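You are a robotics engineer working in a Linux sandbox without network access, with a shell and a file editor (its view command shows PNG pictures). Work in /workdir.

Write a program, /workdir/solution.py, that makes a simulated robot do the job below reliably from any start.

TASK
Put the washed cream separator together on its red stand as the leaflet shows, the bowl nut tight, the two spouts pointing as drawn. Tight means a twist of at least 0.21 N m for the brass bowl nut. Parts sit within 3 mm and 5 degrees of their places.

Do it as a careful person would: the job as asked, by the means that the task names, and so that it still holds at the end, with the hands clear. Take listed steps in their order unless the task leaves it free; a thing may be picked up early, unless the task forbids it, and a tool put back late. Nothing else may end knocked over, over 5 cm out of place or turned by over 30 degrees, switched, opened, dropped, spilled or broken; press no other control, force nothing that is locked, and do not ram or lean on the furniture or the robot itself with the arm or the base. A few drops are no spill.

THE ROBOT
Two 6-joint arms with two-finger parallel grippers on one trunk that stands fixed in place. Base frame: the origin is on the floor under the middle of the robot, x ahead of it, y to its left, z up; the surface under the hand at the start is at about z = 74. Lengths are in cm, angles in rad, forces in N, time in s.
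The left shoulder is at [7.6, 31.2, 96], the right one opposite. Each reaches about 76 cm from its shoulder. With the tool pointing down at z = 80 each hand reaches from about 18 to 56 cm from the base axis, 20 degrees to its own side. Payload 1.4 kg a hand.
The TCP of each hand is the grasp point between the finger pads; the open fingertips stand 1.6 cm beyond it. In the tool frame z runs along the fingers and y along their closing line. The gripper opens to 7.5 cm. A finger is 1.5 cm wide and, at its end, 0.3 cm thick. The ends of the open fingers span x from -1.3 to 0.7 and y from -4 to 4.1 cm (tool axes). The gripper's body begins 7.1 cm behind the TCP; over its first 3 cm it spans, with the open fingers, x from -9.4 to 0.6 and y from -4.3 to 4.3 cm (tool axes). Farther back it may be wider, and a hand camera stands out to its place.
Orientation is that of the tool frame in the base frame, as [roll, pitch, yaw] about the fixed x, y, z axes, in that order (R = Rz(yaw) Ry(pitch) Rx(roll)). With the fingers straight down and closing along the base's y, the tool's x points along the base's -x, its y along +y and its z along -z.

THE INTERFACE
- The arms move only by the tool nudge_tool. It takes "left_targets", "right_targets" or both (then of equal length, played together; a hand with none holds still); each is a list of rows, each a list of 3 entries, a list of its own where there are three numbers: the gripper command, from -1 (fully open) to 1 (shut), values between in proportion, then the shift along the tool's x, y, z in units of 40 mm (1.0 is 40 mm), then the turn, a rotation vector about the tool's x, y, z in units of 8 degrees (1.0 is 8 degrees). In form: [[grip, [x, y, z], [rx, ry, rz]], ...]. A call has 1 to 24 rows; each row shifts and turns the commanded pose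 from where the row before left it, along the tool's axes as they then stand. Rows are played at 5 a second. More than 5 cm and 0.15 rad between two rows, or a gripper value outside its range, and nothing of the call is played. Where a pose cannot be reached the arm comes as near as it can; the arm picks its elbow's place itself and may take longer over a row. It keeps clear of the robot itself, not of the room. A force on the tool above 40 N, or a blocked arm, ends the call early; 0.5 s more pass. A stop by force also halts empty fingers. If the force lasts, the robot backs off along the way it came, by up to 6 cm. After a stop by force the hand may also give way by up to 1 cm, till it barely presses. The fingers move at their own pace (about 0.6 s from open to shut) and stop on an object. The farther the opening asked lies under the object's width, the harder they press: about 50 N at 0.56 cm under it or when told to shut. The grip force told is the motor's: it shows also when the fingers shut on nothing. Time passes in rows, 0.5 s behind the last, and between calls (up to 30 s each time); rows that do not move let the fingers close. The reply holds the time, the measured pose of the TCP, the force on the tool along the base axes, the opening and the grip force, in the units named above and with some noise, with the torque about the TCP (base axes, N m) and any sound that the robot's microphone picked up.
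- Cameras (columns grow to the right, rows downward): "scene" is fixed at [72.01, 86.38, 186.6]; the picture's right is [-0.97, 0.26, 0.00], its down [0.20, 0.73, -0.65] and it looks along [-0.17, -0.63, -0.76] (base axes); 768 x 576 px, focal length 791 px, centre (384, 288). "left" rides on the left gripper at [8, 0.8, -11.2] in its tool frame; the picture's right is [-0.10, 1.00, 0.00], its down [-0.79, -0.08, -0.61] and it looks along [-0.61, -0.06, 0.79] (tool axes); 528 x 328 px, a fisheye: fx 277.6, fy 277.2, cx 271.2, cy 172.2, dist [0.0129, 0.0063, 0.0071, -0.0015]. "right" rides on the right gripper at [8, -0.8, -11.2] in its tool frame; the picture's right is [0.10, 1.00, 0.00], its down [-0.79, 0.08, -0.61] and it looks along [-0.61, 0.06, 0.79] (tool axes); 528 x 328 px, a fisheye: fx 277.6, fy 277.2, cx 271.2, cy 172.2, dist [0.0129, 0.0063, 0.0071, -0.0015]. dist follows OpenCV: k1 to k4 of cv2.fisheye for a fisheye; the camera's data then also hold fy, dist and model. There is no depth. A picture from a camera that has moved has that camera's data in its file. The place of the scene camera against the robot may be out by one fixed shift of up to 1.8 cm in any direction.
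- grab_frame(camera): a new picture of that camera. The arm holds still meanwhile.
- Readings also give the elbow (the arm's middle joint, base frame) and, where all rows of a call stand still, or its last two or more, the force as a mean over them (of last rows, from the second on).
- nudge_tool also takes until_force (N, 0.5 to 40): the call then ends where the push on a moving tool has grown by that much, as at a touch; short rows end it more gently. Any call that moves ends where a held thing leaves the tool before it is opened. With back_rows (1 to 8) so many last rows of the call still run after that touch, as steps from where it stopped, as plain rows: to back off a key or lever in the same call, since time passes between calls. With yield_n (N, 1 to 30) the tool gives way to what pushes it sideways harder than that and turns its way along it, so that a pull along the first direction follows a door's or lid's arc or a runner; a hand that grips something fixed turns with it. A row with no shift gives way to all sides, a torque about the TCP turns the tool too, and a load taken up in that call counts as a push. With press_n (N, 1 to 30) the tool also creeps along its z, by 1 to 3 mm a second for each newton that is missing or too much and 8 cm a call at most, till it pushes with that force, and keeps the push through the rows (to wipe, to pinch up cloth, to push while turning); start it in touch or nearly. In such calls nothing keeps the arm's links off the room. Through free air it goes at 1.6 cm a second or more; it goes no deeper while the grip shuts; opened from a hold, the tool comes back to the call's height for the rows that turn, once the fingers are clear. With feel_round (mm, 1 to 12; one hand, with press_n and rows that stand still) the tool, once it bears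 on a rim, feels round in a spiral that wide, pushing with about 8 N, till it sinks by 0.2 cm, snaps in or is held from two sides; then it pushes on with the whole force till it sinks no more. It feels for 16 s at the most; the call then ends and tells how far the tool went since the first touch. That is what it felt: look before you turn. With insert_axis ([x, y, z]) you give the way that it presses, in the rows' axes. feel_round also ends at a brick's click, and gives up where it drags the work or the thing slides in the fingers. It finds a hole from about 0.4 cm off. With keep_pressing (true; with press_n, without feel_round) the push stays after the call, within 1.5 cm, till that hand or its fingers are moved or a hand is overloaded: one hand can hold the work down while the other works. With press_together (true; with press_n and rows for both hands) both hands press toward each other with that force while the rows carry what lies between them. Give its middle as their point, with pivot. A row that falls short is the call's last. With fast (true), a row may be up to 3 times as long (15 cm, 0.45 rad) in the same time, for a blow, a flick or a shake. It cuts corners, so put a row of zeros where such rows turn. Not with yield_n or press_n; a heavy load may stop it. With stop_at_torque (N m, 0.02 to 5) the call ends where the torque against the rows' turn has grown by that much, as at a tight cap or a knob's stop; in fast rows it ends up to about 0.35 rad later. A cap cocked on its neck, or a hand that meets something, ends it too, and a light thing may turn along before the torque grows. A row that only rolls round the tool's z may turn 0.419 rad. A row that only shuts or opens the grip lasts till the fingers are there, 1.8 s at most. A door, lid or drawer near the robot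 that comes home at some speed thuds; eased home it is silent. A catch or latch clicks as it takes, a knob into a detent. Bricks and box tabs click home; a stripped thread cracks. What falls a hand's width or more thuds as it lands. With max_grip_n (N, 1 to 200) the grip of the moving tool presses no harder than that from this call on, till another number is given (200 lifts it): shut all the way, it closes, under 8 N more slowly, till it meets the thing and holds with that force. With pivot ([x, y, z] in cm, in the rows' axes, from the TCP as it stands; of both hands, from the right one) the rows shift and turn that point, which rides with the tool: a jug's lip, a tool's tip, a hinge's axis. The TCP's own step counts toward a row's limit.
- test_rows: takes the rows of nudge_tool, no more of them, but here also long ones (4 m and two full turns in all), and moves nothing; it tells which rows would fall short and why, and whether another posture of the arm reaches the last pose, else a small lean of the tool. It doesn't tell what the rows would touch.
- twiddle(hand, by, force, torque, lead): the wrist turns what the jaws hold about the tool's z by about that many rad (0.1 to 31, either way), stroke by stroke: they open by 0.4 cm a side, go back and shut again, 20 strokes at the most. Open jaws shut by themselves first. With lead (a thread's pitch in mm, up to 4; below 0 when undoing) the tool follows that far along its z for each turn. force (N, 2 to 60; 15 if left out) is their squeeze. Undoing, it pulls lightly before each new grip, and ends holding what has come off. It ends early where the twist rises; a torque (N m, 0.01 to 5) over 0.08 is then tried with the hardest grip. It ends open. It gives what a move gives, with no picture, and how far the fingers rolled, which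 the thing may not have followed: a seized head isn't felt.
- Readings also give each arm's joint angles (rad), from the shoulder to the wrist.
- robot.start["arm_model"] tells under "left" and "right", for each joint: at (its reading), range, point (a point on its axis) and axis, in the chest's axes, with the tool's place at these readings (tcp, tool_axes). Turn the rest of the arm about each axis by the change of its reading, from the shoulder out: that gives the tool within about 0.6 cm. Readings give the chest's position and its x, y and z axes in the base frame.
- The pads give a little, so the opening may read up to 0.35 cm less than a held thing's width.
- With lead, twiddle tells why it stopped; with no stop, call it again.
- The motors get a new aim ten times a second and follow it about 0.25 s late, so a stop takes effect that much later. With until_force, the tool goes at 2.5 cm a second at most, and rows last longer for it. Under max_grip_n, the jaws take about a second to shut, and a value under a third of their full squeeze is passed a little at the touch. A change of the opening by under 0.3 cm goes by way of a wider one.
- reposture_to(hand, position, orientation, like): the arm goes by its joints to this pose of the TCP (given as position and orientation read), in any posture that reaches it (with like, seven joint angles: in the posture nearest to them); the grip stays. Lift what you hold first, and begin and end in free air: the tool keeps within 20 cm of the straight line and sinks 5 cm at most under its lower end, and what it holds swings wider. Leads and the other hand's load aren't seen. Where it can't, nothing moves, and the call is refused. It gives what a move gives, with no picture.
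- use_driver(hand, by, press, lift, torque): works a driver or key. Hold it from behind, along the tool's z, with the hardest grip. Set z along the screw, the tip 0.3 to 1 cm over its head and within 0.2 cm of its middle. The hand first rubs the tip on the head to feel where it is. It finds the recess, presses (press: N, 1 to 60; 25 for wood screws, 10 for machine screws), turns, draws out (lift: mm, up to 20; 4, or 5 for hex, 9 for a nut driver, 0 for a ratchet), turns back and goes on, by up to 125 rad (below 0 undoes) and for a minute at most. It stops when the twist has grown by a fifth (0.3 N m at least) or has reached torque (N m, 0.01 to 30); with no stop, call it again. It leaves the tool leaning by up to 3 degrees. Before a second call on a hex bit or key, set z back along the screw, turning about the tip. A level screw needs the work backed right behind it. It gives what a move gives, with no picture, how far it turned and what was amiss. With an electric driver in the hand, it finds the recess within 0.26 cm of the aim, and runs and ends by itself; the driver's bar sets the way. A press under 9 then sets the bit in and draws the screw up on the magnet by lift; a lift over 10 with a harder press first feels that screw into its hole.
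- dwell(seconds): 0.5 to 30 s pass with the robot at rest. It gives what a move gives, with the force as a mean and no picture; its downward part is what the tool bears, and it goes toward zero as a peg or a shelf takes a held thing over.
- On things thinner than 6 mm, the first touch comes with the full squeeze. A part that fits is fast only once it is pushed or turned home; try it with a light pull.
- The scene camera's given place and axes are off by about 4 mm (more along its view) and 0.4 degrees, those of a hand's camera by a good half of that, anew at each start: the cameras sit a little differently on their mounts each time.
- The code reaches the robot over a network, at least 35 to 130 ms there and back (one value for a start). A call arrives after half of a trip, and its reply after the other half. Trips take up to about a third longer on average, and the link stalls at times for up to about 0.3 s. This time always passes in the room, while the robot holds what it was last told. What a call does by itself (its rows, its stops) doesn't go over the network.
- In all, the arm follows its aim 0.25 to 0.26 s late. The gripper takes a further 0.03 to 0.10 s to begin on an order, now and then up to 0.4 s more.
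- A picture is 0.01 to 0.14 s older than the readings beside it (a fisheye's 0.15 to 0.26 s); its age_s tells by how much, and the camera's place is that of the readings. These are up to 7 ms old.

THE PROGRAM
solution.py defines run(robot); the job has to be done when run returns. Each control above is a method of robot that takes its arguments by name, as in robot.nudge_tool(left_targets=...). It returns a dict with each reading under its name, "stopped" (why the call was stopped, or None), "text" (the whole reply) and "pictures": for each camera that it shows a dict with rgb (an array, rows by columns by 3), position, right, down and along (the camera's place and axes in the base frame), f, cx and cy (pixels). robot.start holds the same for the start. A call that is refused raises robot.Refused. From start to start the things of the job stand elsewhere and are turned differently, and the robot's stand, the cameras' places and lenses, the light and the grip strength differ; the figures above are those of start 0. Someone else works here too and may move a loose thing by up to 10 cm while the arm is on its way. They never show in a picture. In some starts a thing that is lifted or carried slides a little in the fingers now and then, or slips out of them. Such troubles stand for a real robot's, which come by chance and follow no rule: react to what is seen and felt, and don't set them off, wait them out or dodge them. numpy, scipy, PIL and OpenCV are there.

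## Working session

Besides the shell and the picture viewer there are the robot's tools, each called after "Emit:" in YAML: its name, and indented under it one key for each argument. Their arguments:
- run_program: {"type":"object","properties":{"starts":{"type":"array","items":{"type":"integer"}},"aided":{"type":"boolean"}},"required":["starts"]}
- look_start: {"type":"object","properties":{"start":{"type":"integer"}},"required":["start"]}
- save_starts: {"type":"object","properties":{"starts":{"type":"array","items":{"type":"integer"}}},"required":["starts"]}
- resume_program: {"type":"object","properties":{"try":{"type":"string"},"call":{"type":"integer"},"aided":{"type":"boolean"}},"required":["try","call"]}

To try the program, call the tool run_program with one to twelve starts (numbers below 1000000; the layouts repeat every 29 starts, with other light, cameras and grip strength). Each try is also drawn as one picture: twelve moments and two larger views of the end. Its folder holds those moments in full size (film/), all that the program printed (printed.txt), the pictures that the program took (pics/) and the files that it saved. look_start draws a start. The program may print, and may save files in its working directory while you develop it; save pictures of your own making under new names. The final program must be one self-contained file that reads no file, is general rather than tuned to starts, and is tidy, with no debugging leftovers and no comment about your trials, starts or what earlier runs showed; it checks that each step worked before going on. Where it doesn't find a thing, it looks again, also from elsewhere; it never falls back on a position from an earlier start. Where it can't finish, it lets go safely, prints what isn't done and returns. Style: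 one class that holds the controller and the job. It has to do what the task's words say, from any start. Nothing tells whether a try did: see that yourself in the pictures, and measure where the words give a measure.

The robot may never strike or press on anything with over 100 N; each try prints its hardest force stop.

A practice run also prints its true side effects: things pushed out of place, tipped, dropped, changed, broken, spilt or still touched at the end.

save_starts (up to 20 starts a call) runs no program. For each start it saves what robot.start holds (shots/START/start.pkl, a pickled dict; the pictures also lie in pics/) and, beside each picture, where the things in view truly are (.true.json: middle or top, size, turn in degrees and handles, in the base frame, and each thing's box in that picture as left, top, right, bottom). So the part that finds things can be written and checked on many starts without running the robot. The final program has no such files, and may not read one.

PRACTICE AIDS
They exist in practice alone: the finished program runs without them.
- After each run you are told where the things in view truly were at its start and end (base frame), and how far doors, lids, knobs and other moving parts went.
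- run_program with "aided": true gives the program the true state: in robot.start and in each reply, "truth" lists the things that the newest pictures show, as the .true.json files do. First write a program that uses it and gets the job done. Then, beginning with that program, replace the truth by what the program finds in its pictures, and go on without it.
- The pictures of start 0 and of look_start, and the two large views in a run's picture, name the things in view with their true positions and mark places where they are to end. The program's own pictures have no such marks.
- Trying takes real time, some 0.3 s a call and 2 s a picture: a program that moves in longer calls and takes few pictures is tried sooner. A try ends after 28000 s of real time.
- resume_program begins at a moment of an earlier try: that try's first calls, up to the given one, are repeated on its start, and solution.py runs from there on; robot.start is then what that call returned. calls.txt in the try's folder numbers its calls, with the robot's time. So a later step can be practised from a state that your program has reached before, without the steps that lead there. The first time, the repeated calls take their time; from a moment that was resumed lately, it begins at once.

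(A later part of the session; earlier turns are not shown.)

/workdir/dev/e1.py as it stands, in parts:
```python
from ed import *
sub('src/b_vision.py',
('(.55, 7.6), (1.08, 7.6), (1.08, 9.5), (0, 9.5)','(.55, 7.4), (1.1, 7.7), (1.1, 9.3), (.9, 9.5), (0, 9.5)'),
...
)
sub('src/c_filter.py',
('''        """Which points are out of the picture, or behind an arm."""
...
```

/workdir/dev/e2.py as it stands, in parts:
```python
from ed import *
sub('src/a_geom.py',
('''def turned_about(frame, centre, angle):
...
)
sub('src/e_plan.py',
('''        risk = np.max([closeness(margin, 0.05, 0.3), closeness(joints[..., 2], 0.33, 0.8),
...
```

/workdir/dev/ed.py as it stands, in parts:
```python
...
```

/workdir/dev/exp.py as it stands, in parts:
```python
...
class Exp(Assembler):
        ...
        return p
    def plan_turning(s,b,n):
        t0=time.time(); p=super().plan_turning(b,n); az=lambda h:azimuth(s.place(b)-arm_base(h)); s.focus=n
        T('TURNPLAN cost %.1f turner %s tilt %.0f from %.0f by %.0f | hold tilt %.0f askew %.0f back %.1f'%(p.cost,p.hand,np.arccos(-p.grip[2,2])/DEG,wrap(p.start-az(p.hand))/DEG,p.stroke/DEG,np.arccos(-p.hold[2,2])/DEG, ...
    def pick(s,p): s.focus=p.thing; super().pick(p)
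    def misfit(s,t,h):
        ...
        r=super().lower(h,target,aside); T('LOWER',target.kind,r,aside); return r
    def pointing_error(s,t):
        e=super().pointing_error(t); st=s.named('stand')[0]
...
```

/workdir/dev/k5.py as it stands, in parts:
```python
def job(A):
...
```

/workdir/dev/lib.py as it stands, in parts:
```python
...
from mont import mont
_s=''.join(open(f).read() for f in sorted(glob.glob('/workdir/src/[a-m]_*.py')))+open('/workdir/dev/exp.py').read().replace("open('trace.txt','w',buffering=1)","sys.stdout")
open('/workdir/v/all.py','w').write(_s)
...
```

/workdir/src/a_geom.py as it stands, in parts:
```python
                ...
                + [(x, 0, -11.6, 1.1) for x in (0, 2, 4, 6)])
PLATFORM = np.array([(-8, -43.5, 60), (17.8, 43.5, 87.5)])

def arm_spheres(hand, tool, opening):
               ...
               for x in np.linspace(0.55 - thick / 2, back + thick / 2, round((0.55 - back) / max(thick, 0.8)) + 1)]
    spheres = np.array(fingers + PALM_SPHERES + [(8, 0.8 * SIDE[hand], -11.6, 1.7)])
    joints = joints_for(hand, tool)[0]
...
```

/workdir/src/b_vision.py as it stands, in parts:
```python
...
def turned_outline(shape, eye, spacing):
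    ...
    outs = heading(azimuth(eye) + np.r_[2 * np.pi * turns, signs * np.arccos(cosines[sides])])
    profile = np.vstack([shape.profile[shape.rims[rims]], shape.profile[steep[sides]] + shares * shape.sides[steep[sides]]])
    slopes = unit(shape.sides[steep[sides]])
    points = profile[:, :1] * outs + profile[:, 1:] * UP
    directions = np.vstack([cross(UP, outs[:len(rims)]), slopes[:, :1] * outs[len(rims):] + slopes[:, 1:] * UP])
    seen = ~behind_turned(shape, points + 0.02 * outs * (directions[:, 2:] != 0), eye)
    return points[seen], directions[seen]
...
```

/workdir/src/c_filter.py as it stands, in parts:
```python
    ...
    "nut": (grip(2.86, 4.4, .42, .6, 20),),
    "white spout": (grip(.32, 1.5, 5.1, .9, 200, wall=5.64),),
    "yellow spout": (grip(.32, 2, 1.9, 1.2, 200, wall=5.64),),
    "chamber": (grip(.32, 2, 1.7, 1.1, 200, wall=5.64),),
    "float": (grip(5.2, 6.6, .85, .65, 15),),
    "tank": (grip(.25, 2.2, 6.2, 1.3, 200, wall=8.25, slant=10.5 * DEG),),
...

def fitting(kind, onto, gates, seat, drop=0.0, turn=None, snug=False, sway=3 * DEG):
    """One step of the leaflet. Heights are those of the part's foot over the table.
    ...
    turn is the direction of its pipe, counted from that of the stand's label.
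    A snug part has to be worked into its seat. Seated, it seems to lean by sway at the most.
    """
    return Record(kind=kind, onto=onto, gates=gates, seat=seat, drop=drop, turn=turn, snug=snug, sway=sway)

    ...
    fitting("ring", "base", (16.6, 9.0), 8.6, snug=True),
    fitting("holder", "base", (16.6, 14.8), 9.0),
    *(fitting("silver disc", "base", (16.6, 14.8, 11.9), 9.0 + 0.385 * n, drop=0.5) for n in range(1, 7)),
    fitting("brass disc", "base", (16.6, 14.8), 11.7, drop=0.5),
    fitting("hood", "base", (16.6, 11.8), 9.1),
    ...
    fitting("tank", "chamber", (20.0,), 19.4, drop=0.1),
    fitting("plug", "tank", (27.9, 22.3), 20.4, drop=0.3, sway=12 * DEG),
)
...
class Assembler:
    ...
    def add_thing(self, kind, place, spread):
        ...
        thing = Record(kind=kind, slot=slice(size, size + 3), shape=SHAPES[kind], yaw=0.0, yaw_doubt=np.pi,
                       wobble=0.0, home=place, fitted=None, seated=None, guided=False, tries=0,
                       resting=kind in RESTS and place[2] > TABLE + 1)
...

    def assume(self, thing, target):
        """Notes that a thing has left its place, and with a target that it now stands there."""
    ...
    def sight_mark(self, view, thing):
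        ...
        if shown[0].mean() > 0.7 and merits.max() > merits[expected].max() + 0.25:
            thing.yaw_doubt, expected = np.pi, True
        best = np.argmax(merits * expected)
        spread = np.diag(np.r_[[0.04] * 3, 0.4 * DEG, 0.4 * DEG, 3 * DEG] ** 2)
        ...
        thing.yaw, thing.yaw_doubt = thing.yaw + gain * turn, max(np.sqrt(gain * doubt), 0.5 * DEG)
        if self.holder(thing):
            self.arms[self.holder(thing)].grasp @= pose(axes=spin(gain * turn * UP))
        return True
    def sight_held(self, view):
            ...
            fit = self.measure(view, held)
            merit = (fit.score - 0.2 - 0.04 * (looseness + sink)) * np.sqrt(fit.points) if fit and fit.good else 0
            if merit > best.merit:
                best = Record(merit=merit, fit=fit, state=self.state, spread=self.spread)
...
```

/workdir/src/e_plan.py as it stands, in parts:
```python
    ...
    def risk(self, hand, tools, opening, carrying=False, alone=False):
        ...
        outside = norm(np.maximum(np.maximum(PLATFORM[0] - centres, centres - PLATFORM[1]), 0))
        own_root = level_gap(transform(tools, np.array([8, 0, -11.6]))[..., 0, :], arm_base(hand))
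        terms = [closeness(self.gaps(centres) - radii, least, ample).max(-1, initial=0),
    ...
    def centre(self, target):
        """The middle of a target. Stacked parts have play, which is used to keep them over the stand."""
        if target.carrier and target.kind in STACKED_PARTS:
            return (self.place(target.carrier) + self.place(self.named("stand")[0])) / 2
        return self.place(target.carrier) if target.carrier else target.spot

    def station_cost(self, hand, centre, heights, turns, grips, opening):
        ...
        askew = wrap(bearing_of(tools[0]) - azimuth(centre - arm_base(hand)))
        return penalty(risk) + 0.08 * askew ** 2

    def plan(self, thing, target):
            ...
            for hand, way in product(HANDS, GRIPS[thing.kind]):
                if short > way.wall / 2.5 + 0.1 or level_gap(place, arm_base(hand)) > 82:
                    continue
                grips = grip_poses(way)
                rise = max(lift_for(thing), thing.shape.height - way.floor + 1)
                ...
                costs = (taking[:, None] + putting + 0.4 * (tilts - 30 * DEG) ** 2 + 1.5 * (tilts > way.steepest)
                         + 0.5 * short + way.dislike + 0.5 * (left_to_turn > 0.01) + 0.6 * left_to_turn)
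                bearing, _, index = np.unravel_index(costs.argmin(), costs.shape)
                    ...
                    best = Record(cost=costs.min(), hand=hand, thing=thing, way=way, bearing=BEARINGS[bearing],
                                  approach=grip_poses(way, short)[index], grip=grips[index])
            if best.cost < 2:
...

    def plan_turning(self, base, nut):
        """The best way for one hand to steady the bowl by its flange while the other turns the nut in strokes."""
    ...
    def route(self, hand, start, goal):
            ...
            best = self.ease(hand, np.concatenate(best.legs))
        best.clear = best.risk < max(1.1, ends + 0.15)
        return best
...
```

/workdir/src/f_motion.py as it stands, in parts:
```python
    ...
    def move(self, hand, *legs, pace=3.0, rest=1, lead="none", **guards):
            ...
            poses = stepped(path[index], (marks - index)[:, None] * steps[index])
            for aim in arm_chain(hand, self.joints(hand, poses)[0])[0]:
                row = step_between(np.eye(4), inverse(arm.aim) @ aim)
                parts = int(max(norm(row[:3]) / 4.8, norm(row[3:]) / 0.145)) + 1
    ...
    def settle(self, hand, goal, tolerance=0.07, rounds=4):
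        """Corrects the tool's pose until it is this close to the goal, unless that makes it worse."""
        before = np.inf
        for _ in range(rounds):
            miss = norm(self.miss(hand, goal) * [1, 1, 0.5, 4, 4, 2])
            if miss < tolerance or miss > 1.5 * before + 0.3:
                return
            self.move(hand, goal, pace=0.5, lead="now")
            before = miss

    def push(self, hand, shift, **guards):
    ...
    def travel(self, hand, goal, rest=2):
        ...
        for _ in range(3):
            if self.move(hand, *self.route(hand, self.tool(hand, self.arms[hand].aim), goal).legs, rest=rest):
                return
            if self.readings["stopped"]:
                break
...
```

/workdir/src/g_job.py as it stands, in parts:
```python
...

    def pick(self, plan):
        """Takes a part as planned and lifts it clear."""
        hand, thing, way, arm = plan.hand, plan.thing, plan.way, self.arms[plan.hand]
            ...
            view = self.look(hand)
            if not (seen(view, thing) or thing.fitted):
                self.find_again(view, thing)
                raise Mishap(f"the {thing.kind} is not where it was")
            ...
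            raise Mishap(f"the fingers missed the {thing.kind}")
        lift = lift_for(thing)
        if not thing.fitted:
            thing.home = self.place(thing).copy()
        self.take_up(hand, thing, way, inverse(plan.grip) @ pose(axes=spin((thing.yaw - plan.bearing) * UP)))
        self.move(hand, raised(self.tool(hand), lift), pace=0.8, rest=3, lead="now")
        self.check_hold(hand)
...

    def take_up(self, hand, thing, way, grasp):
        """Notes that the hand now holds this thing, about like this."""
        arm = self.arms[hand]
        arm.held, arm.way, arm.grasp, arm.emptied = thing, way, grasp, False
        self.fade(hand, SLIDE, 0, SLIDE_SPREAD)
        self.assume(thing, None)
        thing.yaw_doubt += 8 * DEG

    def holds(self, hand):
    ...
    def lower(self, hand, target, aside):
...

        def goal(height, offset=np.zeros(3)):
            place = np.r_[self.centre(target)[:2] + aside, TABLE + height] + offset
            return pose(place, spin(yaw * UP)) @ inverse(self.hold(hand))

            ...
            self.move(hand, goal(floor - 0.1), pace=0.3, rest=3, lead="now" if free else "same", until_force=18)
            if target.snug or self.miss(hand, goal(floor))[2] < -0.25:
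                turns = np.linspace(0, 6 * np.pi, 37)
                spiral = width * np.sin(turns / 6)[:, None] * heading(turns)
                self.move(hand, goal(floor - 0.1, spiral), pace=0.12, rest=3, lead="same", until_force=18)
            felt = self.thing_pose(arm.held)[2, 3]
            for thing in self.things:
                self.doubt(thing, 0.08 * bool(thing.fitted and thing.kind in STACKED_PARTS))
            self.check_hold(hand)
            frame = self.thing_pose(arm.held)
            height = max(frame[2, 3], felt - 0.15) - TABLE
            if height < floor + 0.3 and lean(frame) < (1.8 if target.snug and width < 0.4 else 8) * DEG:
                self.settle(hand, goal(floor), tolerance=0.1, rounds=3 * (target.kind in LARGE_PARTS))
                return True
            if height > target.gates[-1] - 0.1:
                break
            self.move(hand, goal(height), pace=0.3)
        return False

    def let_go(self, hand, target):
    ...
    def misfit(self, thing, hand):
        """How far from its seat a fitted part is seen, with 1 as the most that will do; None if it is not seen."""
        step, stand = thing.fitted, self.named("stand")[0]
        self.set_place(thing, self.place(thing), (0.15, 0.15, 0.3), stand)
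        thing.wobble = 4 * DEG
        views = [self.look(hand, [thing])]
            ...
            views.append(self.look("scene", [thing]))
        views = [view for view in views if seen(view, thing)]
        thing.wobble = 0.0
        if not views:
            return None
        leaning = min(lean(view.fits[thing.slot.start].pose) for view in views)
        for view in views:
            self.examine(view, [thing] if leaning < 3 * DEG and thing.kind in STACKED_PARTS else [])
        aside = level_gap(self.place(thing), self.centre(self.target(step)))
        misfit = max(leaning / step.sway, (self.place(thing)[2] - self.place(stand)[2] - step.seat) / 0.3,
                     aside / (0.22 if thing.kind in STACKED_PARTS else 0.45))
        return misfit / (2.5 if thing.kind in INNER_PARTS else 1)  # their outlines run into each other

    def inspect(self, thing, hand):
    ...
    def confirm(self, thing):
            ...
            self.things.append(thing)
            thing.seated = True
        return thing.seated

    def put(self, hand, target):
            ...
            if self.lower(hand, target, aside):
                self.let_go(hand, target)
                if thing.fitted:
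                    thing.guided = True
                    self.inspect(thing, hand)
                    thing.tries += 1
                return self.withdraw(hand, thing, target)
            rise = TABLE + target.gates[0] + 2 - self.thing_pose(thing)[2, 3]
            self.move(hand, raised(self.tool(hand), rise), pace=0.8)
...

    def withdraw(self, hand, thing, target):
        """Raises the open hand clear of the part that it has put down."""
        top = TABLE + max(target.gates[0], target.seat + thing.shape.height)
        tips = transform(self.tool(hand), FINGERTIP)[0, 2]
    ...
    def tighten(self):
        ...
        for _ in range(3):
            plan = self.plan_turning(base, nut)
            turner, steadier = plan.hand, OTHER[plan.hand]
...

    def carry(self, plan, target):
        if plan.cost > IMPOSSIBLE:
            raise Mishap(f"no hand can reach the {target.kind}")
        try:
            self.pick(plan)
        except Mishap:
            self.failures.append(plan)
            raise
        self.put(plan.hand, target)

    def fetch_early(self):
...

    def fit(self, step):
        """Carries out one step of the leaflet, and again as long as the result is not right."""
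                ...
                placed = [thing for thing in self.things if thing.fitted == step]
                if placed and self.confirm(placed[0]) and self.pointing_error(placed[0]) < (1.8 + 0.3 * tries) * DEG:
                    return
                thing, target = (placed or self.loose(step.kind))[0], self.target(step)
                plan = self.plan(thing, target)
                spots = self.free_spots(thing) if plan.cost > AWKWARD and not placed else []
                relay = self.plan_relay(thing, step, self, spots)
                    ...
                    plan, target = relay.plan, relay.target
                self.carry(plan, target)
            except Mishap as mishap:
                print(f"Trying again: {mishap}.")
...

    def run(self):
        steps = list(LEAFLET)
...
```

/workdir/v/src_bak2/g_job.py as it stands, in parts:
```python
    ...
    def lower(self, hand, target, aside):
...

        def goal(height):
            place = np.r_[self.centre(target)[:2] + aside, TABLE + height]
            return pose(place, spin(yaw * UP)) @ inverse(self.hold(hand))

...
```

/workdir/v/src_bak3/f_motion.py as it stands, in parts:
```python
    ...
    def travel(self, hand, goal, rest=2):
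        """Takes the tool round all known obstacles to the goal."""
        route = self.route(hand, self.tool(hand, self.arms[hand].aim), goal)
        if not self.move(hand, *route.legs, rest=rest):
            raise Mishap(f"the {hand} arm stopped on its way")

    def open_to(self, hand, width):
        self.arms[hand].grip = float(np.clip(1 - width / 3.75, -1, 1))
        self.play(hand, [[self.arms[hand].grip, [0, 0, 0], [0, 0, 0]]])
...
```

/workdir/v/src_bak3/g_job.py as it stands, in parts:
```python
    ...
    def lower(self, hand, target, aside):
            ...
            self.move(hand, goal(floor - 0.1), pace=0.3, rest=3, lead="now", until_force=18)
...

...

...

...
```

```bash
cd /workdir/dev; cp -r ../src ../v/src_bak6; python - <<'E'
from ed import *
# A, B: motion
sub('src/f_motion.py',
("""            for aim in arm_chain(hand, self.joints(hand, poses)[0])[0]:
""","""            joints = self.joints(hand, poses)[0]
            for aim in arm_chain(hand, joints + np.maximum(LEAST_BEND - joints[:, 2:3], 0) * BEND)[0]:
"""),
("""        before = np.inf
        for _ in range(rounds):
            miss = norm(self.miss(hand, goal) * [1, 1, 0.5, 4, 4, 2])
            if miss < tolerance or miss > 1.5 * before + 0.3:
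                return
            self.move(hand, goal, pace=0.5, lead="now")
            before = miss
""","""        before = np.full(6, 9.0)
        for _ in range(rounds):
            miss = self.miss(hand, goal) * [1, 1, 0.5, 4, 4, 2]
            if not tolerance < norm(miss) < 1.5 * norm(before) + 0.3:
                return
            stuck = level_gap(miss, before) < 0.3 * norm(before[:2]) and norm(miss[:2]) < 0.3
            self.move(hand, pose(stuck * miss[:3] * [1, 1, 0]) @ goal, pace=0.5, lead="now")
            before = miss
"""),
("""            if self.move(hand, *self.route(hand, self.tool(hand, self.arms[hand].aim), goal).legs, rest=rest):
                return
""","""            route = self.route(hand, self.tool(hand, self.arms[hand].aim), goal)
            if not route.clear:
                raise Mishap(f"there is no clear way for the {hand} arm")
            if self.move(hand, *route.legs, pace=1.8 if route.risk > 0.7 else 3.0, rest=rest):
                return
"""))
sub('src/e_plan.py',
("max(1.1, ends + 0.15)","max(1.2, ends + 0.15)"),
("""        return penalty(risk) + 0.08 * askew ** 2
""","""        blind = behind_convex(PLATFORM_FACES, transform(tools[-1], HAND_CAMERA).reshape(-1, 3), places[0])
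        return penalty(risk) + 0.08 * askew ** 2 + 1.5 * blind.reshape(risk.shape)
"""),
("transform(tools, np.array([8, 0, -11.6]))","transform(tools, HAND_CAMERA)"),
("""                if short > way.wall / 2.5 + 0.1 or level_gap(place, arm_base(hand)) > 82:
                    continue
""","""                dislike = 0.5 * short + way.dislike * (0.3 if way.wall and not target.carrier else 1)
                if short > way.wall / 1.8 or dislike > best.cost or level_gap(place, arm_base(hand)) > 82:
                    continue
"""),
("+ 0.5 * short + way.dislike + 0.5 *","+ dislike + 0.5 *"),
("approach=grip_poses(way, short)[index], grip=grips[index])","short=short, approach=grip_poses(way, short)[index], grip=grips[index])"),
("""        \"\"\"The middle of a target. Stacked parts have play, which is used to keep them over the stand.\"\"\"
        if target.carrier and target.kind in STACKED_PARTS:
            return (self.place(target.carrier) + self.place(self.named("stand")[0])) / 2
""",""),
("def plan_turning(self, base, nut):","def plan_turning(self, base):"))
sub('src/a_geom.py',
("PLATFORM = np.array(","HAND_CAMERA = np.array([8, 0, -11.6])\nPLATFORM = np.array("),
("[(8, 0.8 * SIDE[hand], -11.6, 1.7)]","[(*HAND_CAMERA + [0, 0.8 * SIDE[hand], 0], 1.7)]"))
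sub('src/b_vision.py',
("""    profile = np.vstack([shape.profile[shape.rims[rims]], shape.profile[steep[sides]] + shares * shape.sides[steep[sides]]])
    slopes = unit(shape.sides[steep[sides]])
""","""    slopes = shape.sides[steep[sides]]
    profile = np.vstack([shape.profile[shape.rims[rims]], shape.profile[steep[sides]] + shares * slopes])
"""),
("""    directions = np.vstack([cross(UP, outs[:len(rims)]), slopes[:, :1] * outs[len(rims):] + slopes[:, 1:] * UP])
""","""    directions = unit(np.vstack([cross(UP, outs[:len(rims)]), slopes[:, :1] * outs[len(rims):] + slopes[:, 1:] * UP]))
"""))
sub('src/c_filter.py',
('''    "white spout": (grip(.32, 1.5, 5.1, .9, 200, wall=5.64),),
    "yellow spout": (grip(.32, 2, 1.9, 1.2, 200, wall=5.64),),
    "chamber": (grip(.32, 2, 1.7, 1.1, 200, wall=5.64),),
''','''    "white spout": (grip(.32, 1.5, 5.1, .9, 200, wall=5.64), grip(.32, 4, 5.55, .6, 200, wall=5.64, dislike=6)),
    "yellow spout": (grip(.32, 2, 1.9, 1.2, 200, wall=5.64), grip(.32, 4, 2.95, .6, 200, wall=5.64, dislike=6)),
    "chamber": (grip(.32, 2, 1.7, 1.1, 200, wall=5.64), grip(.32, 4, 2.55, .6, 200, wall=5.64, dislike=6)),
'''),
("""def fitting(kind, onto, gates, seat, drop=0.0, turn=None, snug=False, sway=3 * DEG):""",
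 """def fitting(kind, onto, gates, seat, drop=0.0, turn=None, snug=False, rise=0.3):"""),
("Seated, it seems to lean by sway at the most.","Seated, it seems to stand too high by rise at the most."),
("snug=snug, sway=sway)","snug=snug, rise=rise)"),
("(16.6, 14.8), 9.0),","(16.6, 14.8), 9.0, rise=0.36),"),
("0.385 * n, drop=0.5)","0.385 * n, drop=0.5, rise=0.75)"),
("11.7, drop=0.5)","11.7, drop=0.5, rise=0.75)"),
("20.4, drop=0.3, sway=12 * DEG)","20.4, drop=0.1)"),
("wobble=0.0, home=place,","votes=0, wobble=0.0, home=place,"),
("""            thing.yaw_doubt, expected = np.pi, True
""","""            thing.votes = max(thing.votes - 1, 0)
            if thing.votes:
                return False
            thing.yaw_doubt, expected = np.pi, True
"""),
("""        if self.holder(thing):
            self.arms[self.holder(thing)].grasp @=""","""        thing.votes += thing.kind == "stand"  # it stays as it is, so one view does not outvote many
        if self.holder(thing):
            self.arms[self.holder(thing)].grasp @="""),
("""            merit = (fit.score - 0.2 - 0.04 * (looseness + sink)) * np.sqrt(fit.points) if fit and fit.good else 0
""","""            needed = 0.2 + 0.04 * (looseness + sink) + 0.002 * abs(swing)
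            merit = (fit.score - needed) * np.sqrt(fit.points) if fit and fit.good else 0
"""),
("""    def assume(self, thing, target):""","""    def jostle(self, aside):
        \"\"\"Allows for the stacked parts having shifted within their play.\"\"\"
        for thing in self.things:
            if thing.fitted and thing.kind in STACKED_PARTS:
                self.doubt(thing, aside)

    def assume(self, thing, target):"""))
sub('src/g_job.py',
('''    def pick(self, plan):
        """Takes a part as planned and lifts it clear."""''','''    def pick(self, plan, lift):
        """Takes a part as planned and lifts it by so much."""'''),
("""            if not (seen(view, thing) or thing.fitted):
""","""            sighted = seen(view, thing)
            if not (thing.fitted or sighted or (sighted is None and seen(self.look("scene"), thing))):
"""),
("""        lift = lift_for(thing)
        if not thing.fitted:
            thing.home = self.place(thing).copy()
        self.take_up(hand, thing, way, inverse(plan.grip) @ pose(axes=spin((thing.yaw - plan.bearing) * UP)))
""","""        self.take_up(plan)
"""),
('''    def take_up(self, hand, thing, way, grasp):
        """Notes that the hand now holds this thing, about like this."""
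        arm = self.arms[hand]
        arm.held, arm.way, arm.grasp, arm.emptied = thing, way, grasp, False
        self.fade(hand, SLIDE, 0, SLIDE_SPREAD)
        self.assume(thing, None)
        thing.yaw_doubt += 8 * DEG
''','''    def take_up(self, plan):
        """Notes that the hand now holds the thing, about as planned."""
        arm, thing = self.arms[plan.hand], plan.thing
        arm.held, arm.way, arm.emptied = thing, plan.way, False
        arm.grasp = inverse(plan.grip) @ pose(axes=spin((thing.yaw - plan.bearing) * UP))
        self.fade(plan.hand, SLIDE, 0, SLIDE_SPREAD)
        if thing.fitted:
            self.jostle(0.15)
        else:
            thing.home = self.place(thing).copy()
        self.assume(thing, None)
        thing.yaw_doubt += (8 + 5 * plan.short) * DEG
        for rider in self.things:
            if rider.fitted and rider.fitted.onto == thing.kind:
                rider.seated = None
'''),
("""        def goal(height, offset=np.zeros(3)):
            place = np.r_[self.centre(target)[:2] + aside, TABLE + height] + offset
""","""        def goal(height):
            place = np.r_[self.centre(target)[:2] + aside, TABLE + height]
"""),
("""            if target.snug or self.miss(hand, goal(floor))[2] < -0.25:
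                turns = np.linspace(0, 6 * np.pi, 37)
                spiral = width * np.sin(turns / 6)[:, None] * heading(turns)
                self.move(hand, goal(floor - 0.1, spiral), pace=0.12, rest=3, lead="same", until_force=18)
            felt = self.thing_pose(arm.held)[2, 3]
            for thing in self.things:
                self.doubt(thing, 0.08 * bool(thing.fitted and thing.kind in STACKED_PARTS))
            self.check_hold(hand)
            frame = self.thing_pose(arm.held)
            height = max(frame[2, 3], felt - 0.15) - TABLE
            if height < floor + 0.3 and lean(frame) < (1.8 if target.snug and width < 0.4 else 8) * DEG:
                self.settle(hand, goal(floor), tolerance=0.1, rounds=3 * (target.kind in LARGE_PARTS))
                return True
            if height > target.gates[-1] - 0.1:
                break
            self.move(hand, goal(height), pace=0.3)
        return False
""","""            if target.snug:
                return self.work_in(hand, target, goal(floor - 0.1))
            # Rubbing a stacked part drags the ones under it, so fresh attempts come first.
            if self.miss(hand, goal(floor))[2] < -0.25 and (any(aside) or target.kind not in STACKED_PARTS):
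                self.rub(hand, goal(floor - 0.1), width)
            felt = self.thing_pose(arm.held)[2, 3]
            self.jostle(0.08)
            self.check_hold(hand)
            frame = self.thing_pose(arm.held)
            height = max(frame[2, 3], felt - 0.15) - TABLE
            if height < floor + 0.3 and lean(frame) < 8 * DEG:
                return True
            if height > target.gates[-1] - 0.1:
                break
            self.move(hand, goal(height), pace=0.3)
        return False

    def rub(self, hand, tool, width):
        \"\"\"Takes the tool round this pose in a spiral that widens and narrows again.\"\"\"
        turns = np.linspace(0, 6 * np.pi, 37)
        spiral = pose(width * np.sin(turns / 6)[:, None] * heading(turns))
        self.move(hand, spiral @ tool, pace=0.12, rest=3, lead="same", until_force=18)

    def work_in(self, hand, target, tool):
        \"\"\"Rubs a snug part round, each time more toward the side that is caught; True if it is down.\"\"\"
        for _ in range(4):
            self.rub(hand, tool, 0.28)
            self.check_hold(hand)
            frame = self.thing_pose(self.arms[hand].held)
            if lean(frame) > 1.8 * DEG:
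                tool = pose(-0.3 * unit(frame[:3, 2] * [1, 1, 0])) @ tool
            elif frame[2, 3] > TABLE + target.seat + 0.25:
                tool = pose((self.centre(target) - frame[:3, 3]) * [1, 1, 0]) @ tool
            else:
                break
        return frame[2, 3] < TABLE + target.gates[-1] + 0.3

    def true_up(self, hand, target):
        \"\"\"Uses the play of a part that is down in its seat to centre it, and to point its pipe.

        A slender part is centred where it is held, so that it is left upright.
        \"\"\"
        arm = self.arms[hand]
        guide = self.named("stand")[0] if target.kind in STACKED_PARTS else target.carrier
        for _ in range(3):
            frame = self.thing_pose(arm.held)
            middle = transform(frame, arm.held.shape.slender * arm.way.floor * UP)[0]
            turn = 0.0 if target.yaw is None else wrap(target.yaw - azimuth(frame[:3, 0]))
            step = np.r_[(self.place(guide) - middle)[:2], 0, 0, 0, turn * (abs(turn) < 10 * DEG)]
            if norm(step[:3]) < 0.09 and abs(step[5]) < DEG:
                return
            self.settle(hand, stepped(frame, step) @ inverse(self.hold(hand)), tolerance=0.06)
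            self.jostle(0.08)
            self.check_hold(hand)
"""),
("""        step, stand = thing.fitted, self.named("stand")[0]
        self.set_place(thing, self.place(thing), (0.15, 0.15, 0.3), stand)
""","""        target, stand = self.target(thing.fitted), self.named("stand")[0]
        if thing.shape.slender:  # its foot is out of sight in a socket
            self.set_place(thing, [*self.centre(target)[:2], TABLE + target.seat], (0.05, 0.05, 0.3), target.carrier)
        else:
            self.set_place(thing, self.place(thing), (0.15, 0.15, 0.3), stand)
"""),
("""        views = [view for view in views if seen(view, thing)]
        thing.wobble = 0.0
        if not views:
            return None
        leaning = min(lean(view.fits[thing.slot.start].pose) for view in views)
        for view in views:
            self.examine(view, [thing] if leaning < 3 * DEG and thing.kind in STACKED_PARTS else [])
        aside = level_gap(self.place(thing), self.centre(self.target(step)))
        misfit = max(leaning / step.sway, (self.place(thing)[2] - self.place(stand)[2] - step.seat) / 0.3,
                     aside / (0.22 if thing.kind in STACKED_PARTS else 0.45))
        return misfit / (2.5 if thing.kind in INNER_PARTS else 1)  # their outlines run into each other
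""","""        views = [view for view in views if seen(view, thing) and view.fits[thing.slot.start].score > 0.4 * target.snug]
        thing.wobble = 0.0
        if not views:
            return None
        leans = [lean(view.fits[thing.slot.start].pose) for view in views]
        leaning = norm(np.array(leans)) / 1.2 if thing.shape.slender else min(leans)
        for view in views:
            self.examine(view, [thing] if leaning < 3 * DEG and thing.kind in STACKED_PARTS else [])
        rise = (self.place(thing)[2] - self.place(stand)[2] - target.seat) / target.rise
        if thing.kind in INNER_PARTS:  # their outlines run into each other, so only their height tells
            return rise
        return max(rise, leaning / (3 * DEG), level_gap(self.place(thing), self.centre(target)) / 0.45)
"""),
("""            thing.seated = True
        return thing.seated
""","""            thing.seated = thing.tries > 1
        return thing.seated
"""),
("""                self.let_go(hand, target)
                if thing.fitted:
                    thing.guided = True
                    self.inspect(thing, hand)
                    thing.tries += 1
                return self.withdraw(hand, thing, target)
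""","""                return self.leave(hand, target)
"""),
('''    def withdraw(self, hand, thing, target):
        """Raises the open hand clear of the part that it has put down."""
''','''    def leave(self, hand, target):
        """Lets go of a part that is down at its target, looks how it sits, and raises the hand clear of it."""
        thing = self.arms[hand].held
        if target.carrier and target.kind in LARGE_PARTS:
            self.true_up(hand, target)
        self.let_go(hand, target)
        if thing.fitted:
            thing.guided = True
            self.inspect(thing, hand)
            thing.tries += 1
'''),
("self.plan_turning(base, nut)","self.plan_turning(base)"),
('''    def carry(self, plan, target):
        if plan.cost''','''    def carry(self, plan, target, seated=False):
        """Takes a part to its target; one that is seated there already is only eased up and trued."""
        if plan.cost'''),
("self.pick(plan)\n","self.pick(plan, 0.25 if seated else lift_for(plan.thing))\n"),
("        self.put(plan.hand, target)\n","        (self.leave if seated else self.put)(plan.hand, target)\n"),
("""                if placed and self.confirm(placed[0]) and self.pointing_error(placed[0]) < (1.8 + 0.3 * tries) * DEG:
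                    return
                thing, target = (placed or self.loose(step.kind))[0], self.target(step)
                plan = self.plan(thing, target)
""","""                thing = (placed or self.loose(step.kind))[0]
                error = self.pointing_error(thing) if placed and self.confirm(thing) else np.pi
                if error < (1.8 + 0.3 * tries) * DEG and self.off_centre(thing) < 0.15 + 0.025 * tries:
                    return
                target = self.target(step)
                plan = self.plan(thing, target)
"""),
("                self.carry(plan, target)\n            except","                self.carry(plan, target, seated=error < 8 * DEG)\n            except"),
('''    def fit(self, step):''','''    def off_centre(self, thing):
        """How far the play of the stacked parts has let this one stray from the stand's axis."""
        return level_gap(self.place(thing), self.place(self.named("stand")[0])) * (thing.kind in STACKED_PARTS)

    def fit(self, step):'''),
)
between('src/g_job.py','    def run(self):',None,'''    def review(self):
        """Looks the finished separator over with the hands clear, and names the parts that are not right."""
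        for hand in HANDS:
            self.park(hand)
        self.jostle(0.15)
        outer = [thing for thing in self.things if thing.kind in (*STACKED_PARTS, "plug")]
        for thing in outer:
            thing.yaw_doubt += 2 * DEG
        views = [self.look(self.approach(self.place(outer[0]), 22)), self.look("scene")]
        return [thing.kind for thing in outer if not any(seen(view, thing) for view in views)
                or self.off_centre(thing) > 0.3 or self.pointing_error(thing) > 5 * DEG]

    def run(self):
        steps = list(LEAFLET)
        try:
            self.survey()
            self.fetch_early()
            while steps:
                self.fit(steps[0])
                if steps[0].kind == "nut":
                    self.tighten()
                steps.pop(0)
            for step in LEAFLET[-2:]:  # putting the plug in may have shifted the tank
                self.fit(step)
            wrong = self.review()
            print(f"Not sitting right: {', '.join(wrong)}." if wrong else "The cream separator is put together.")
        except (Mishap, Unfinished) as trouble:
            print(f"Stopped: {trouble}. Not done: {', '.join(step.kind for step in steps) or 'the last check'}.")
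        self.stand_down((steps or LEAFLET)[0])
''')
sub('dev/exp.py',("def plan_turning(s,b,n):\n        t0=time.time(); p=super().plan_turning(b,n); az=lambda h:azimuth(s.place(b)-arm_base(h)); s.focus=n","def plan_turning(s,b):\n        t0=time.time(); p=super().plan_turning(b); az=lambda h:azimuth(s.place(b)-arm_base(h)); s.focus=s.named('nut')[0]"),
("def pick(s,p): s.focus=p.thing; super().pick(p)","def pick(s,p,l): s.focus=p.thing; T('PICK',p.thing.kind,'lift %.2f'%l); super().pick(p,l)"),
("    def pointing_error(s,t):","    def off_centre(s,t):\n        e=super().off_centre(t)\n        if t.kind in STACKED_PARTS: T('OFF %.2f'%e,s.versus(t),'stand',f2(s.place(s.named('stand')[0])))\n        return e\n    def pointing_error(s,t):"))
E
python lint.py; time python p3.py
```

```text
unused opening in arm_spheres
unused shoulder in arm_spheres
unused elbow in arm_spheres
unused xx in make_view
unused xy in make_view
unused yy in make_view
unused view in colour_share
unused colours in colour_share
unused points in colour_share
unused tips in grip_poses
unused aside in grip_poses
unused kind in named
unused thing in forget
unused self in behind_robot
unused but in hidden
unused sinks in sight_held
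unused also in look
unused wishes in approach
unused but in gaps
unused self in around
unused step in set_down
unused views in review
never used __init__
lines 2038
0: 
    white spout(77 3) left cost 7.2 tilt 72 short 0.0 askew -19 elbow 0.40 spare 1.0 pickrisk 0.95
1: 
2: 
    plug(45 -3) left cost 36.3 tilt 72 short 0.0 askew -9 elbow 2.01 spare 23.9 pickrisk 2.16
3: 
4: 
5: 
6: 
    chamber(74 2) right cost 8.3 tilt 60 short 3.0 askew -6 elbow 0.45 spare 1.3 pickrisk 0.83
7: 
8: 
9: 
10: 
    holder(63 5) right cost 2.2 tilt 52 short 0.0 askew 28 elbow 0.51 spare 1.6 pickrisk 1.05
    float(72 4) right cost 22.1 tilt 60 short 0.0 askew 3 elbow 0.06 spare -1.2 pickrisk 1.92
11: 
12: 
    white spout(82 39) left cost 8.8 tilt 70 short 2.0 askew 23 elbow 0.43 spare 1.2 pickrisk 0.88
13: 
    float(72 2) right cost 20.1 tilt 60 short 0.0 askew 4 elbow 0.06 spare -0.6 pickrisk 1.83
14: 
15: 
16: 
    float(66 -1) left cost 23.3 tilt 40 short 0.0 askew -3 elbow 0.06 spare -1.2 pickrisk 1.93
17: 
18: 
    white spout(81 -36) right cost 5.5 tilt 70 short 0.0 askew 25 elbow 0.31 spare 0.6 pickrisk 1.16
19: 
20: 
    float(58 1) right cost 20.2 tilt 60 short 0.0 askew 60 elbow 0.60 spare 2.3 pickrisk 1.83
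21: 
22: 
23: 
24: 
25: 
26: 
    holder(20 -28) right cost 6.0 tilt 0 short 0.0 askew -37 elbow 2.48 spare 34.8 pickrisk 1.15
27: 
28: 
real	1m35.971s
user	2m50.080s
sys	0m5.039s
```

```bash
cd /workdir/dev; python - <<'E'
from ed import *
sub('src/g_job.py',("""        for thing in outer:
            thing.yaw_doubt += 2 * DEG
        views = [self.look(self.approach(self.place(outer[0]), 22)), self.look("scene")]
""","""        views = [self.look("scene")]
        if not all(seen(views[0], thing) for thing in outer):
            views.append(self.look(self.approach(self.place(outer[0]) + 12 * UP, 20)))
"""))
E
cat > g4.py <<'E'
from lib import *
import re
class Seq(Fake):
    def __init__(s,L,i): s.L=L; s.i=i; s.truth=truth_list(L[i][2].get('truth',[]))
    def grab_frame(s,camera):
        while not(s.L[s.i][0]=='grab_frame' and s.L[s.i][1]['camera']==camera): s.i+=1
        s.i+=1; return s.L[s.i-1][2]
for s in (0,3,10,12,16,18,20,28):
    run=f'027_start{s}'; L=getlog(run); lines=open(rundir(run)+'/trace.txt').read().split('\n')
    for k,l in enumerate(lines):
        if l.startswith('MISFIT plug'):
            j=k-1
            while 'LOOK scene' in lines[j]: j-=1
            i=int(lines[j].split()[0]); A,c=at_view(run,i,Exp); A.robot=Seq(L,i)
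            for t in A.things:
                t.votes=0
                if t.fitted: t.fitted=[x for x in LEAFLET if x.kind==t.kind and x.seat==t.fitted.seat][0]
            print(s,i,'old',l[:100]); A.robot.count=0; A.robot.views=[]
            t=A.named('plug')[0]; m=Assembler.misfit(A,t,c)
            print('    NEW',m,[ (v.camera,f2(v.fits[t.slot.start].pose[:2,2]/DEG,1)) for v in A.robot.views if seen(v,t)])
E
python g4.py
```

```text
0 804 old MISFIT plug None (0.11 0.00 -0.01) lean () plug(46.62 -7.86 94.40) TRUE(3.48 -34.84 -20.30) tilt93
0 LOOK right ok 0 lost ['tank0.06', 'plug0.11'] False 0.11 plug(46.62 -7.86 94.40) TRUE(0.58 -21.14 -18.40) tilt52
0 LOOK scene ok 1 lost ['chamber0.15', 'yellow spout0.15', 'tank0.12', 'plug0.19', 'white spout0.26'] False 0.19 plug(46.62 -7.86 94.40) TRUE(0.58 -21.14 -18.40) tilt52
    NEW None []
0 808 old MISFIT plug None (0.11 0.00 -0.01) lean () plug(46.62 -7.87 94.40) TRUE(7.08 -36.83 -21.30) tilt86
0 LOOK right ok 0 lost ['tank0.05', 'plug0.14'] False 0.14 plug(46.62 -7.87 94.40) TRUE(7.08 -36.83 -21.30) tilt86
0 LOOK scene ok 1 lost ['yellow spout0.16', 'tank0.11', 'plug0.25', 'white spout0.25'] False 0.25 plug(46.62 -7.87 94.40) TRUE(7.08 -36.83 -21.30) tilt86
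    NEW None []
0 811 old MISFIT plug None (0.11 0.00 -0.01) lean () plug(46.62 -7.86 94.40) TRUE(7.08 -36.84 -21.30) tilt86
0 LOOK right ok 0 lost ['tank0.04', 'plug0.13'] False 0.13 plug(46.62 -7.86 94.40) TRUE(7.08 -36.84 -21.30) tilt86
0 LOOK scene ok 1 lost ['yellow spout0.15', 'tank0.13', 'plug0.27', 'white spout0.24'] False 0.27 plug(46.62 -7.86 94.40) TRUE(7.08 -36.84 -21.30) tilt86
    NEW None []
3 708 old MISFIT plug 0.28 (0.03 -0.09 0.01) lean (2.9 5.7) plug(52.63 2.28 94.45) TRUE(0.77 0.42 -0.15) tilt6
0 LOOK left ok 2 lost [] True 0.57 plug(52.57 2.40 94.61) TRUE(0.83 0.30 -0.31) tilt6
0 LOOK scene ok 5 lost [] True 0.53 plug(52.59 2.34 94.59) TRUE(0.81 0.36 -0.29) tilt6
    NEW 2.3050882378138304 [('left', '(5.0 -2.6)'), ('scene', '(5.1 -3.2)')]
10 703 old MISFIT plug None (-0.12 -0.05 -0.01) lean () plug(52.80 7.96 94.40) TRUE(0.30 0.04 0.00) tilt0
0 LOOK left ok 2 lost [] True 0.63 plug(52.81 7.96 94.69) TRUE(0.29 0.04 -0.29) tilt1
0 LOOK scene ok 5 lost [] None - plug(52.85 7.99 94.70) TRUE(0.25 0.01 -0.30) tilt1
    NEW 1.8046141026767817 [('left', '(6.1 -2.3)')]
10 707 old MISFIT plug 0.43 (-0.03 0.05 -0.10) lean (5.2) plug(52.90 8.08 94.31) TRUE(0.20 -0.08 0.09) tilt0
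0 LOOK left ok 2 lost [] True 0.64 plug(52.86 8.05 94.49) TRUE(0.24 -0.05 -0.09) tilt0
0 LOOK scene ok 6 lost [] True 0.74 plug(52.90 8.08 94.49) TRUE(0.20 -0.08 -0.09) tilt0
    NEW 0.4792445375975334 [('left', '(1.2 -0.5)'), ('scene', '(0.8 -0.8)')]
12 981 old MISFIT plug None (-0.07 0.19 -0.04) lean () plug(57.74 7.93 94.40) TRUE(-0.94 1.07 -0.20) tilt109
0 LOOK left ok 1 lost [] None - plug(57.74 7.94 94.40) TRUE(-0.94 1.06 -0.20) tilt109
0 LOOK scene ok 4 lost [] None - plug(57.75 7.95 94.40) TRUE(-0.95 1.05 -0.20) tilt109
    NEW None []
12 985 old MISFIT plug 0.33 (-0.10 0.13 0.10) lean (3.9) plug(57.71 7.89 94.53) TRUE(-0.91 1.11 -0.33) tilt109
0 LOOK left ok 1 lost ['plug0.14'] False 0.14 plug(57.74 7.93 94.38) TRUE(-0.94 1.07 -0.18) tilt109
0 LOOK scene ok 4 lost ['plug0.24'] False 0.24 plug(57.73 7.94 94.39) TRUE(-0.93 1.06 -0.19) tilt109
    NEW None []
16 802 old MISFIT plug None (0.07 0.23 -0.02) lean () plug(52.96 -1.93 94.40) TRUE(0.04 0.13 -0.00) tilt0
0 LOOK left ok 2 lost [] True 0.68 plug(52.96 -1.93 94.47) TRUE(-0.06 0.13 -0.07) tilt1
0 LOOK scene ok 6 lost [] True 0.62 plug(52.97 -1.95 94.48) TRUE(-0.07 0.15 -0.08) tilt1
    NEW 0.5393901391330602 [('left', '(1.3 -1.4)'), ('scene', '(-0.1 0.4)')]
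16 806 old MISFIT plug 0.13 (0.04 0.19 -0.01) lean (3.7 1.5) plug(52.92 -1.97 94.42) TRUE(0.08 0.17 -0.02) tilt
0 LOOK left ok 2 lost [] True 0.55 plug(52.95 -1.98 94.46) TRUE(0.05 0.18 -0.06) tilt0
0 LOOK scene ok 6 lost [] True 0.54 plug(52.94 -1.98 94.48) TRUE(0.06 0.18 -0.08) tilt0
    NEW 0.2745279480903593 [('left', '(0.6 -0.7)'), ('scene', '(0.2 0.4)')]
18 615 old MISFIT plug 0.32 (0.09 -0.05 -0.03) lean (3.9) plug(43.06 -39.40 94.36) TRUE(0.14 0.60 0.04) tilt1
0 LOOK right ok 2 lost [] True 0.64 plug(42.98 -39.39 94.48) TRUE(0.22 0.59 -0.08) tilt1
0 LOOK scene ok 6 lost [] True 0.73 plug(42.91 -39.33 94.48) TRUE(0.29 0.53 -0.08) tilt1
    NEW 0.5689249709062794 [('right', '(1.7 -0.6)'), ('scene', '(1.0 0.0)')]
20 741 old MISFIT plug 0.35 (0.15 0.32 0.10) lean (3.7) plug(47.84 3.12 94.53) TRUE(0.36 -0.02 -0.13) tilt0
0 LOOK left ok 2 lost [] True 0.60 plug(47.84 3.09 94.51) TRUE(0.36 0.01 -0.11) tilt0
0 LOOK scene ok 6 lost [] True 0.82 plug(47.86 3.08 94.52) TRUE(0.34 0.02 -0.12) tilt0
    NEW 0.7464338181382533 [('left', '(2.0 -1.4)'), ('scene', '(0.6 -0.9)')]
28 799 old MISFIT plug None (-0.06 0.44 -0.02) lean () plug(57.44 3.45 94.40) TRUE(0.16 0.15 -0.10) tilt5
0 LOOK left ok 2 lost [] True 0.66 plug(57.45 3.48 94.52) TRUE(0.15 0.12 -0.22) tilt5
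0 LOOK scene ok 3 lost [] None - plug(57.44 3.50 94.52) TRUE(0.16 0.10 -0.22) tilt5
    NEW 1.0787691232958958 [('left', '(-3.2 2.2)')]
28 803 old MISFIT plug 0.20 (0.00 0.49 -0.09) lean (1.0 4.7) plug(57.51 3.51 94.33) TRUE(0.09 0.09 -0.03) tilt5
0 LOOK left ok 2 lost [] True 0.56 plug(57.44 3.52 94.51) TRUE(0.16 0.08 -0.21) tilt5
0 LOOK scene ok 4 lost [] True 0.72 plug(57.45 3.53 94.51) TRUE(0.15 0.07 -0.21) tilt5
    NEW 1.6917674760835575 [('left', '(-3.4 2.5)'), ('scene', '(-4.1 1.5)')]
```

```bash
cd /workdir/dev; python mk.py k5.py
```

```text
(no output)
```

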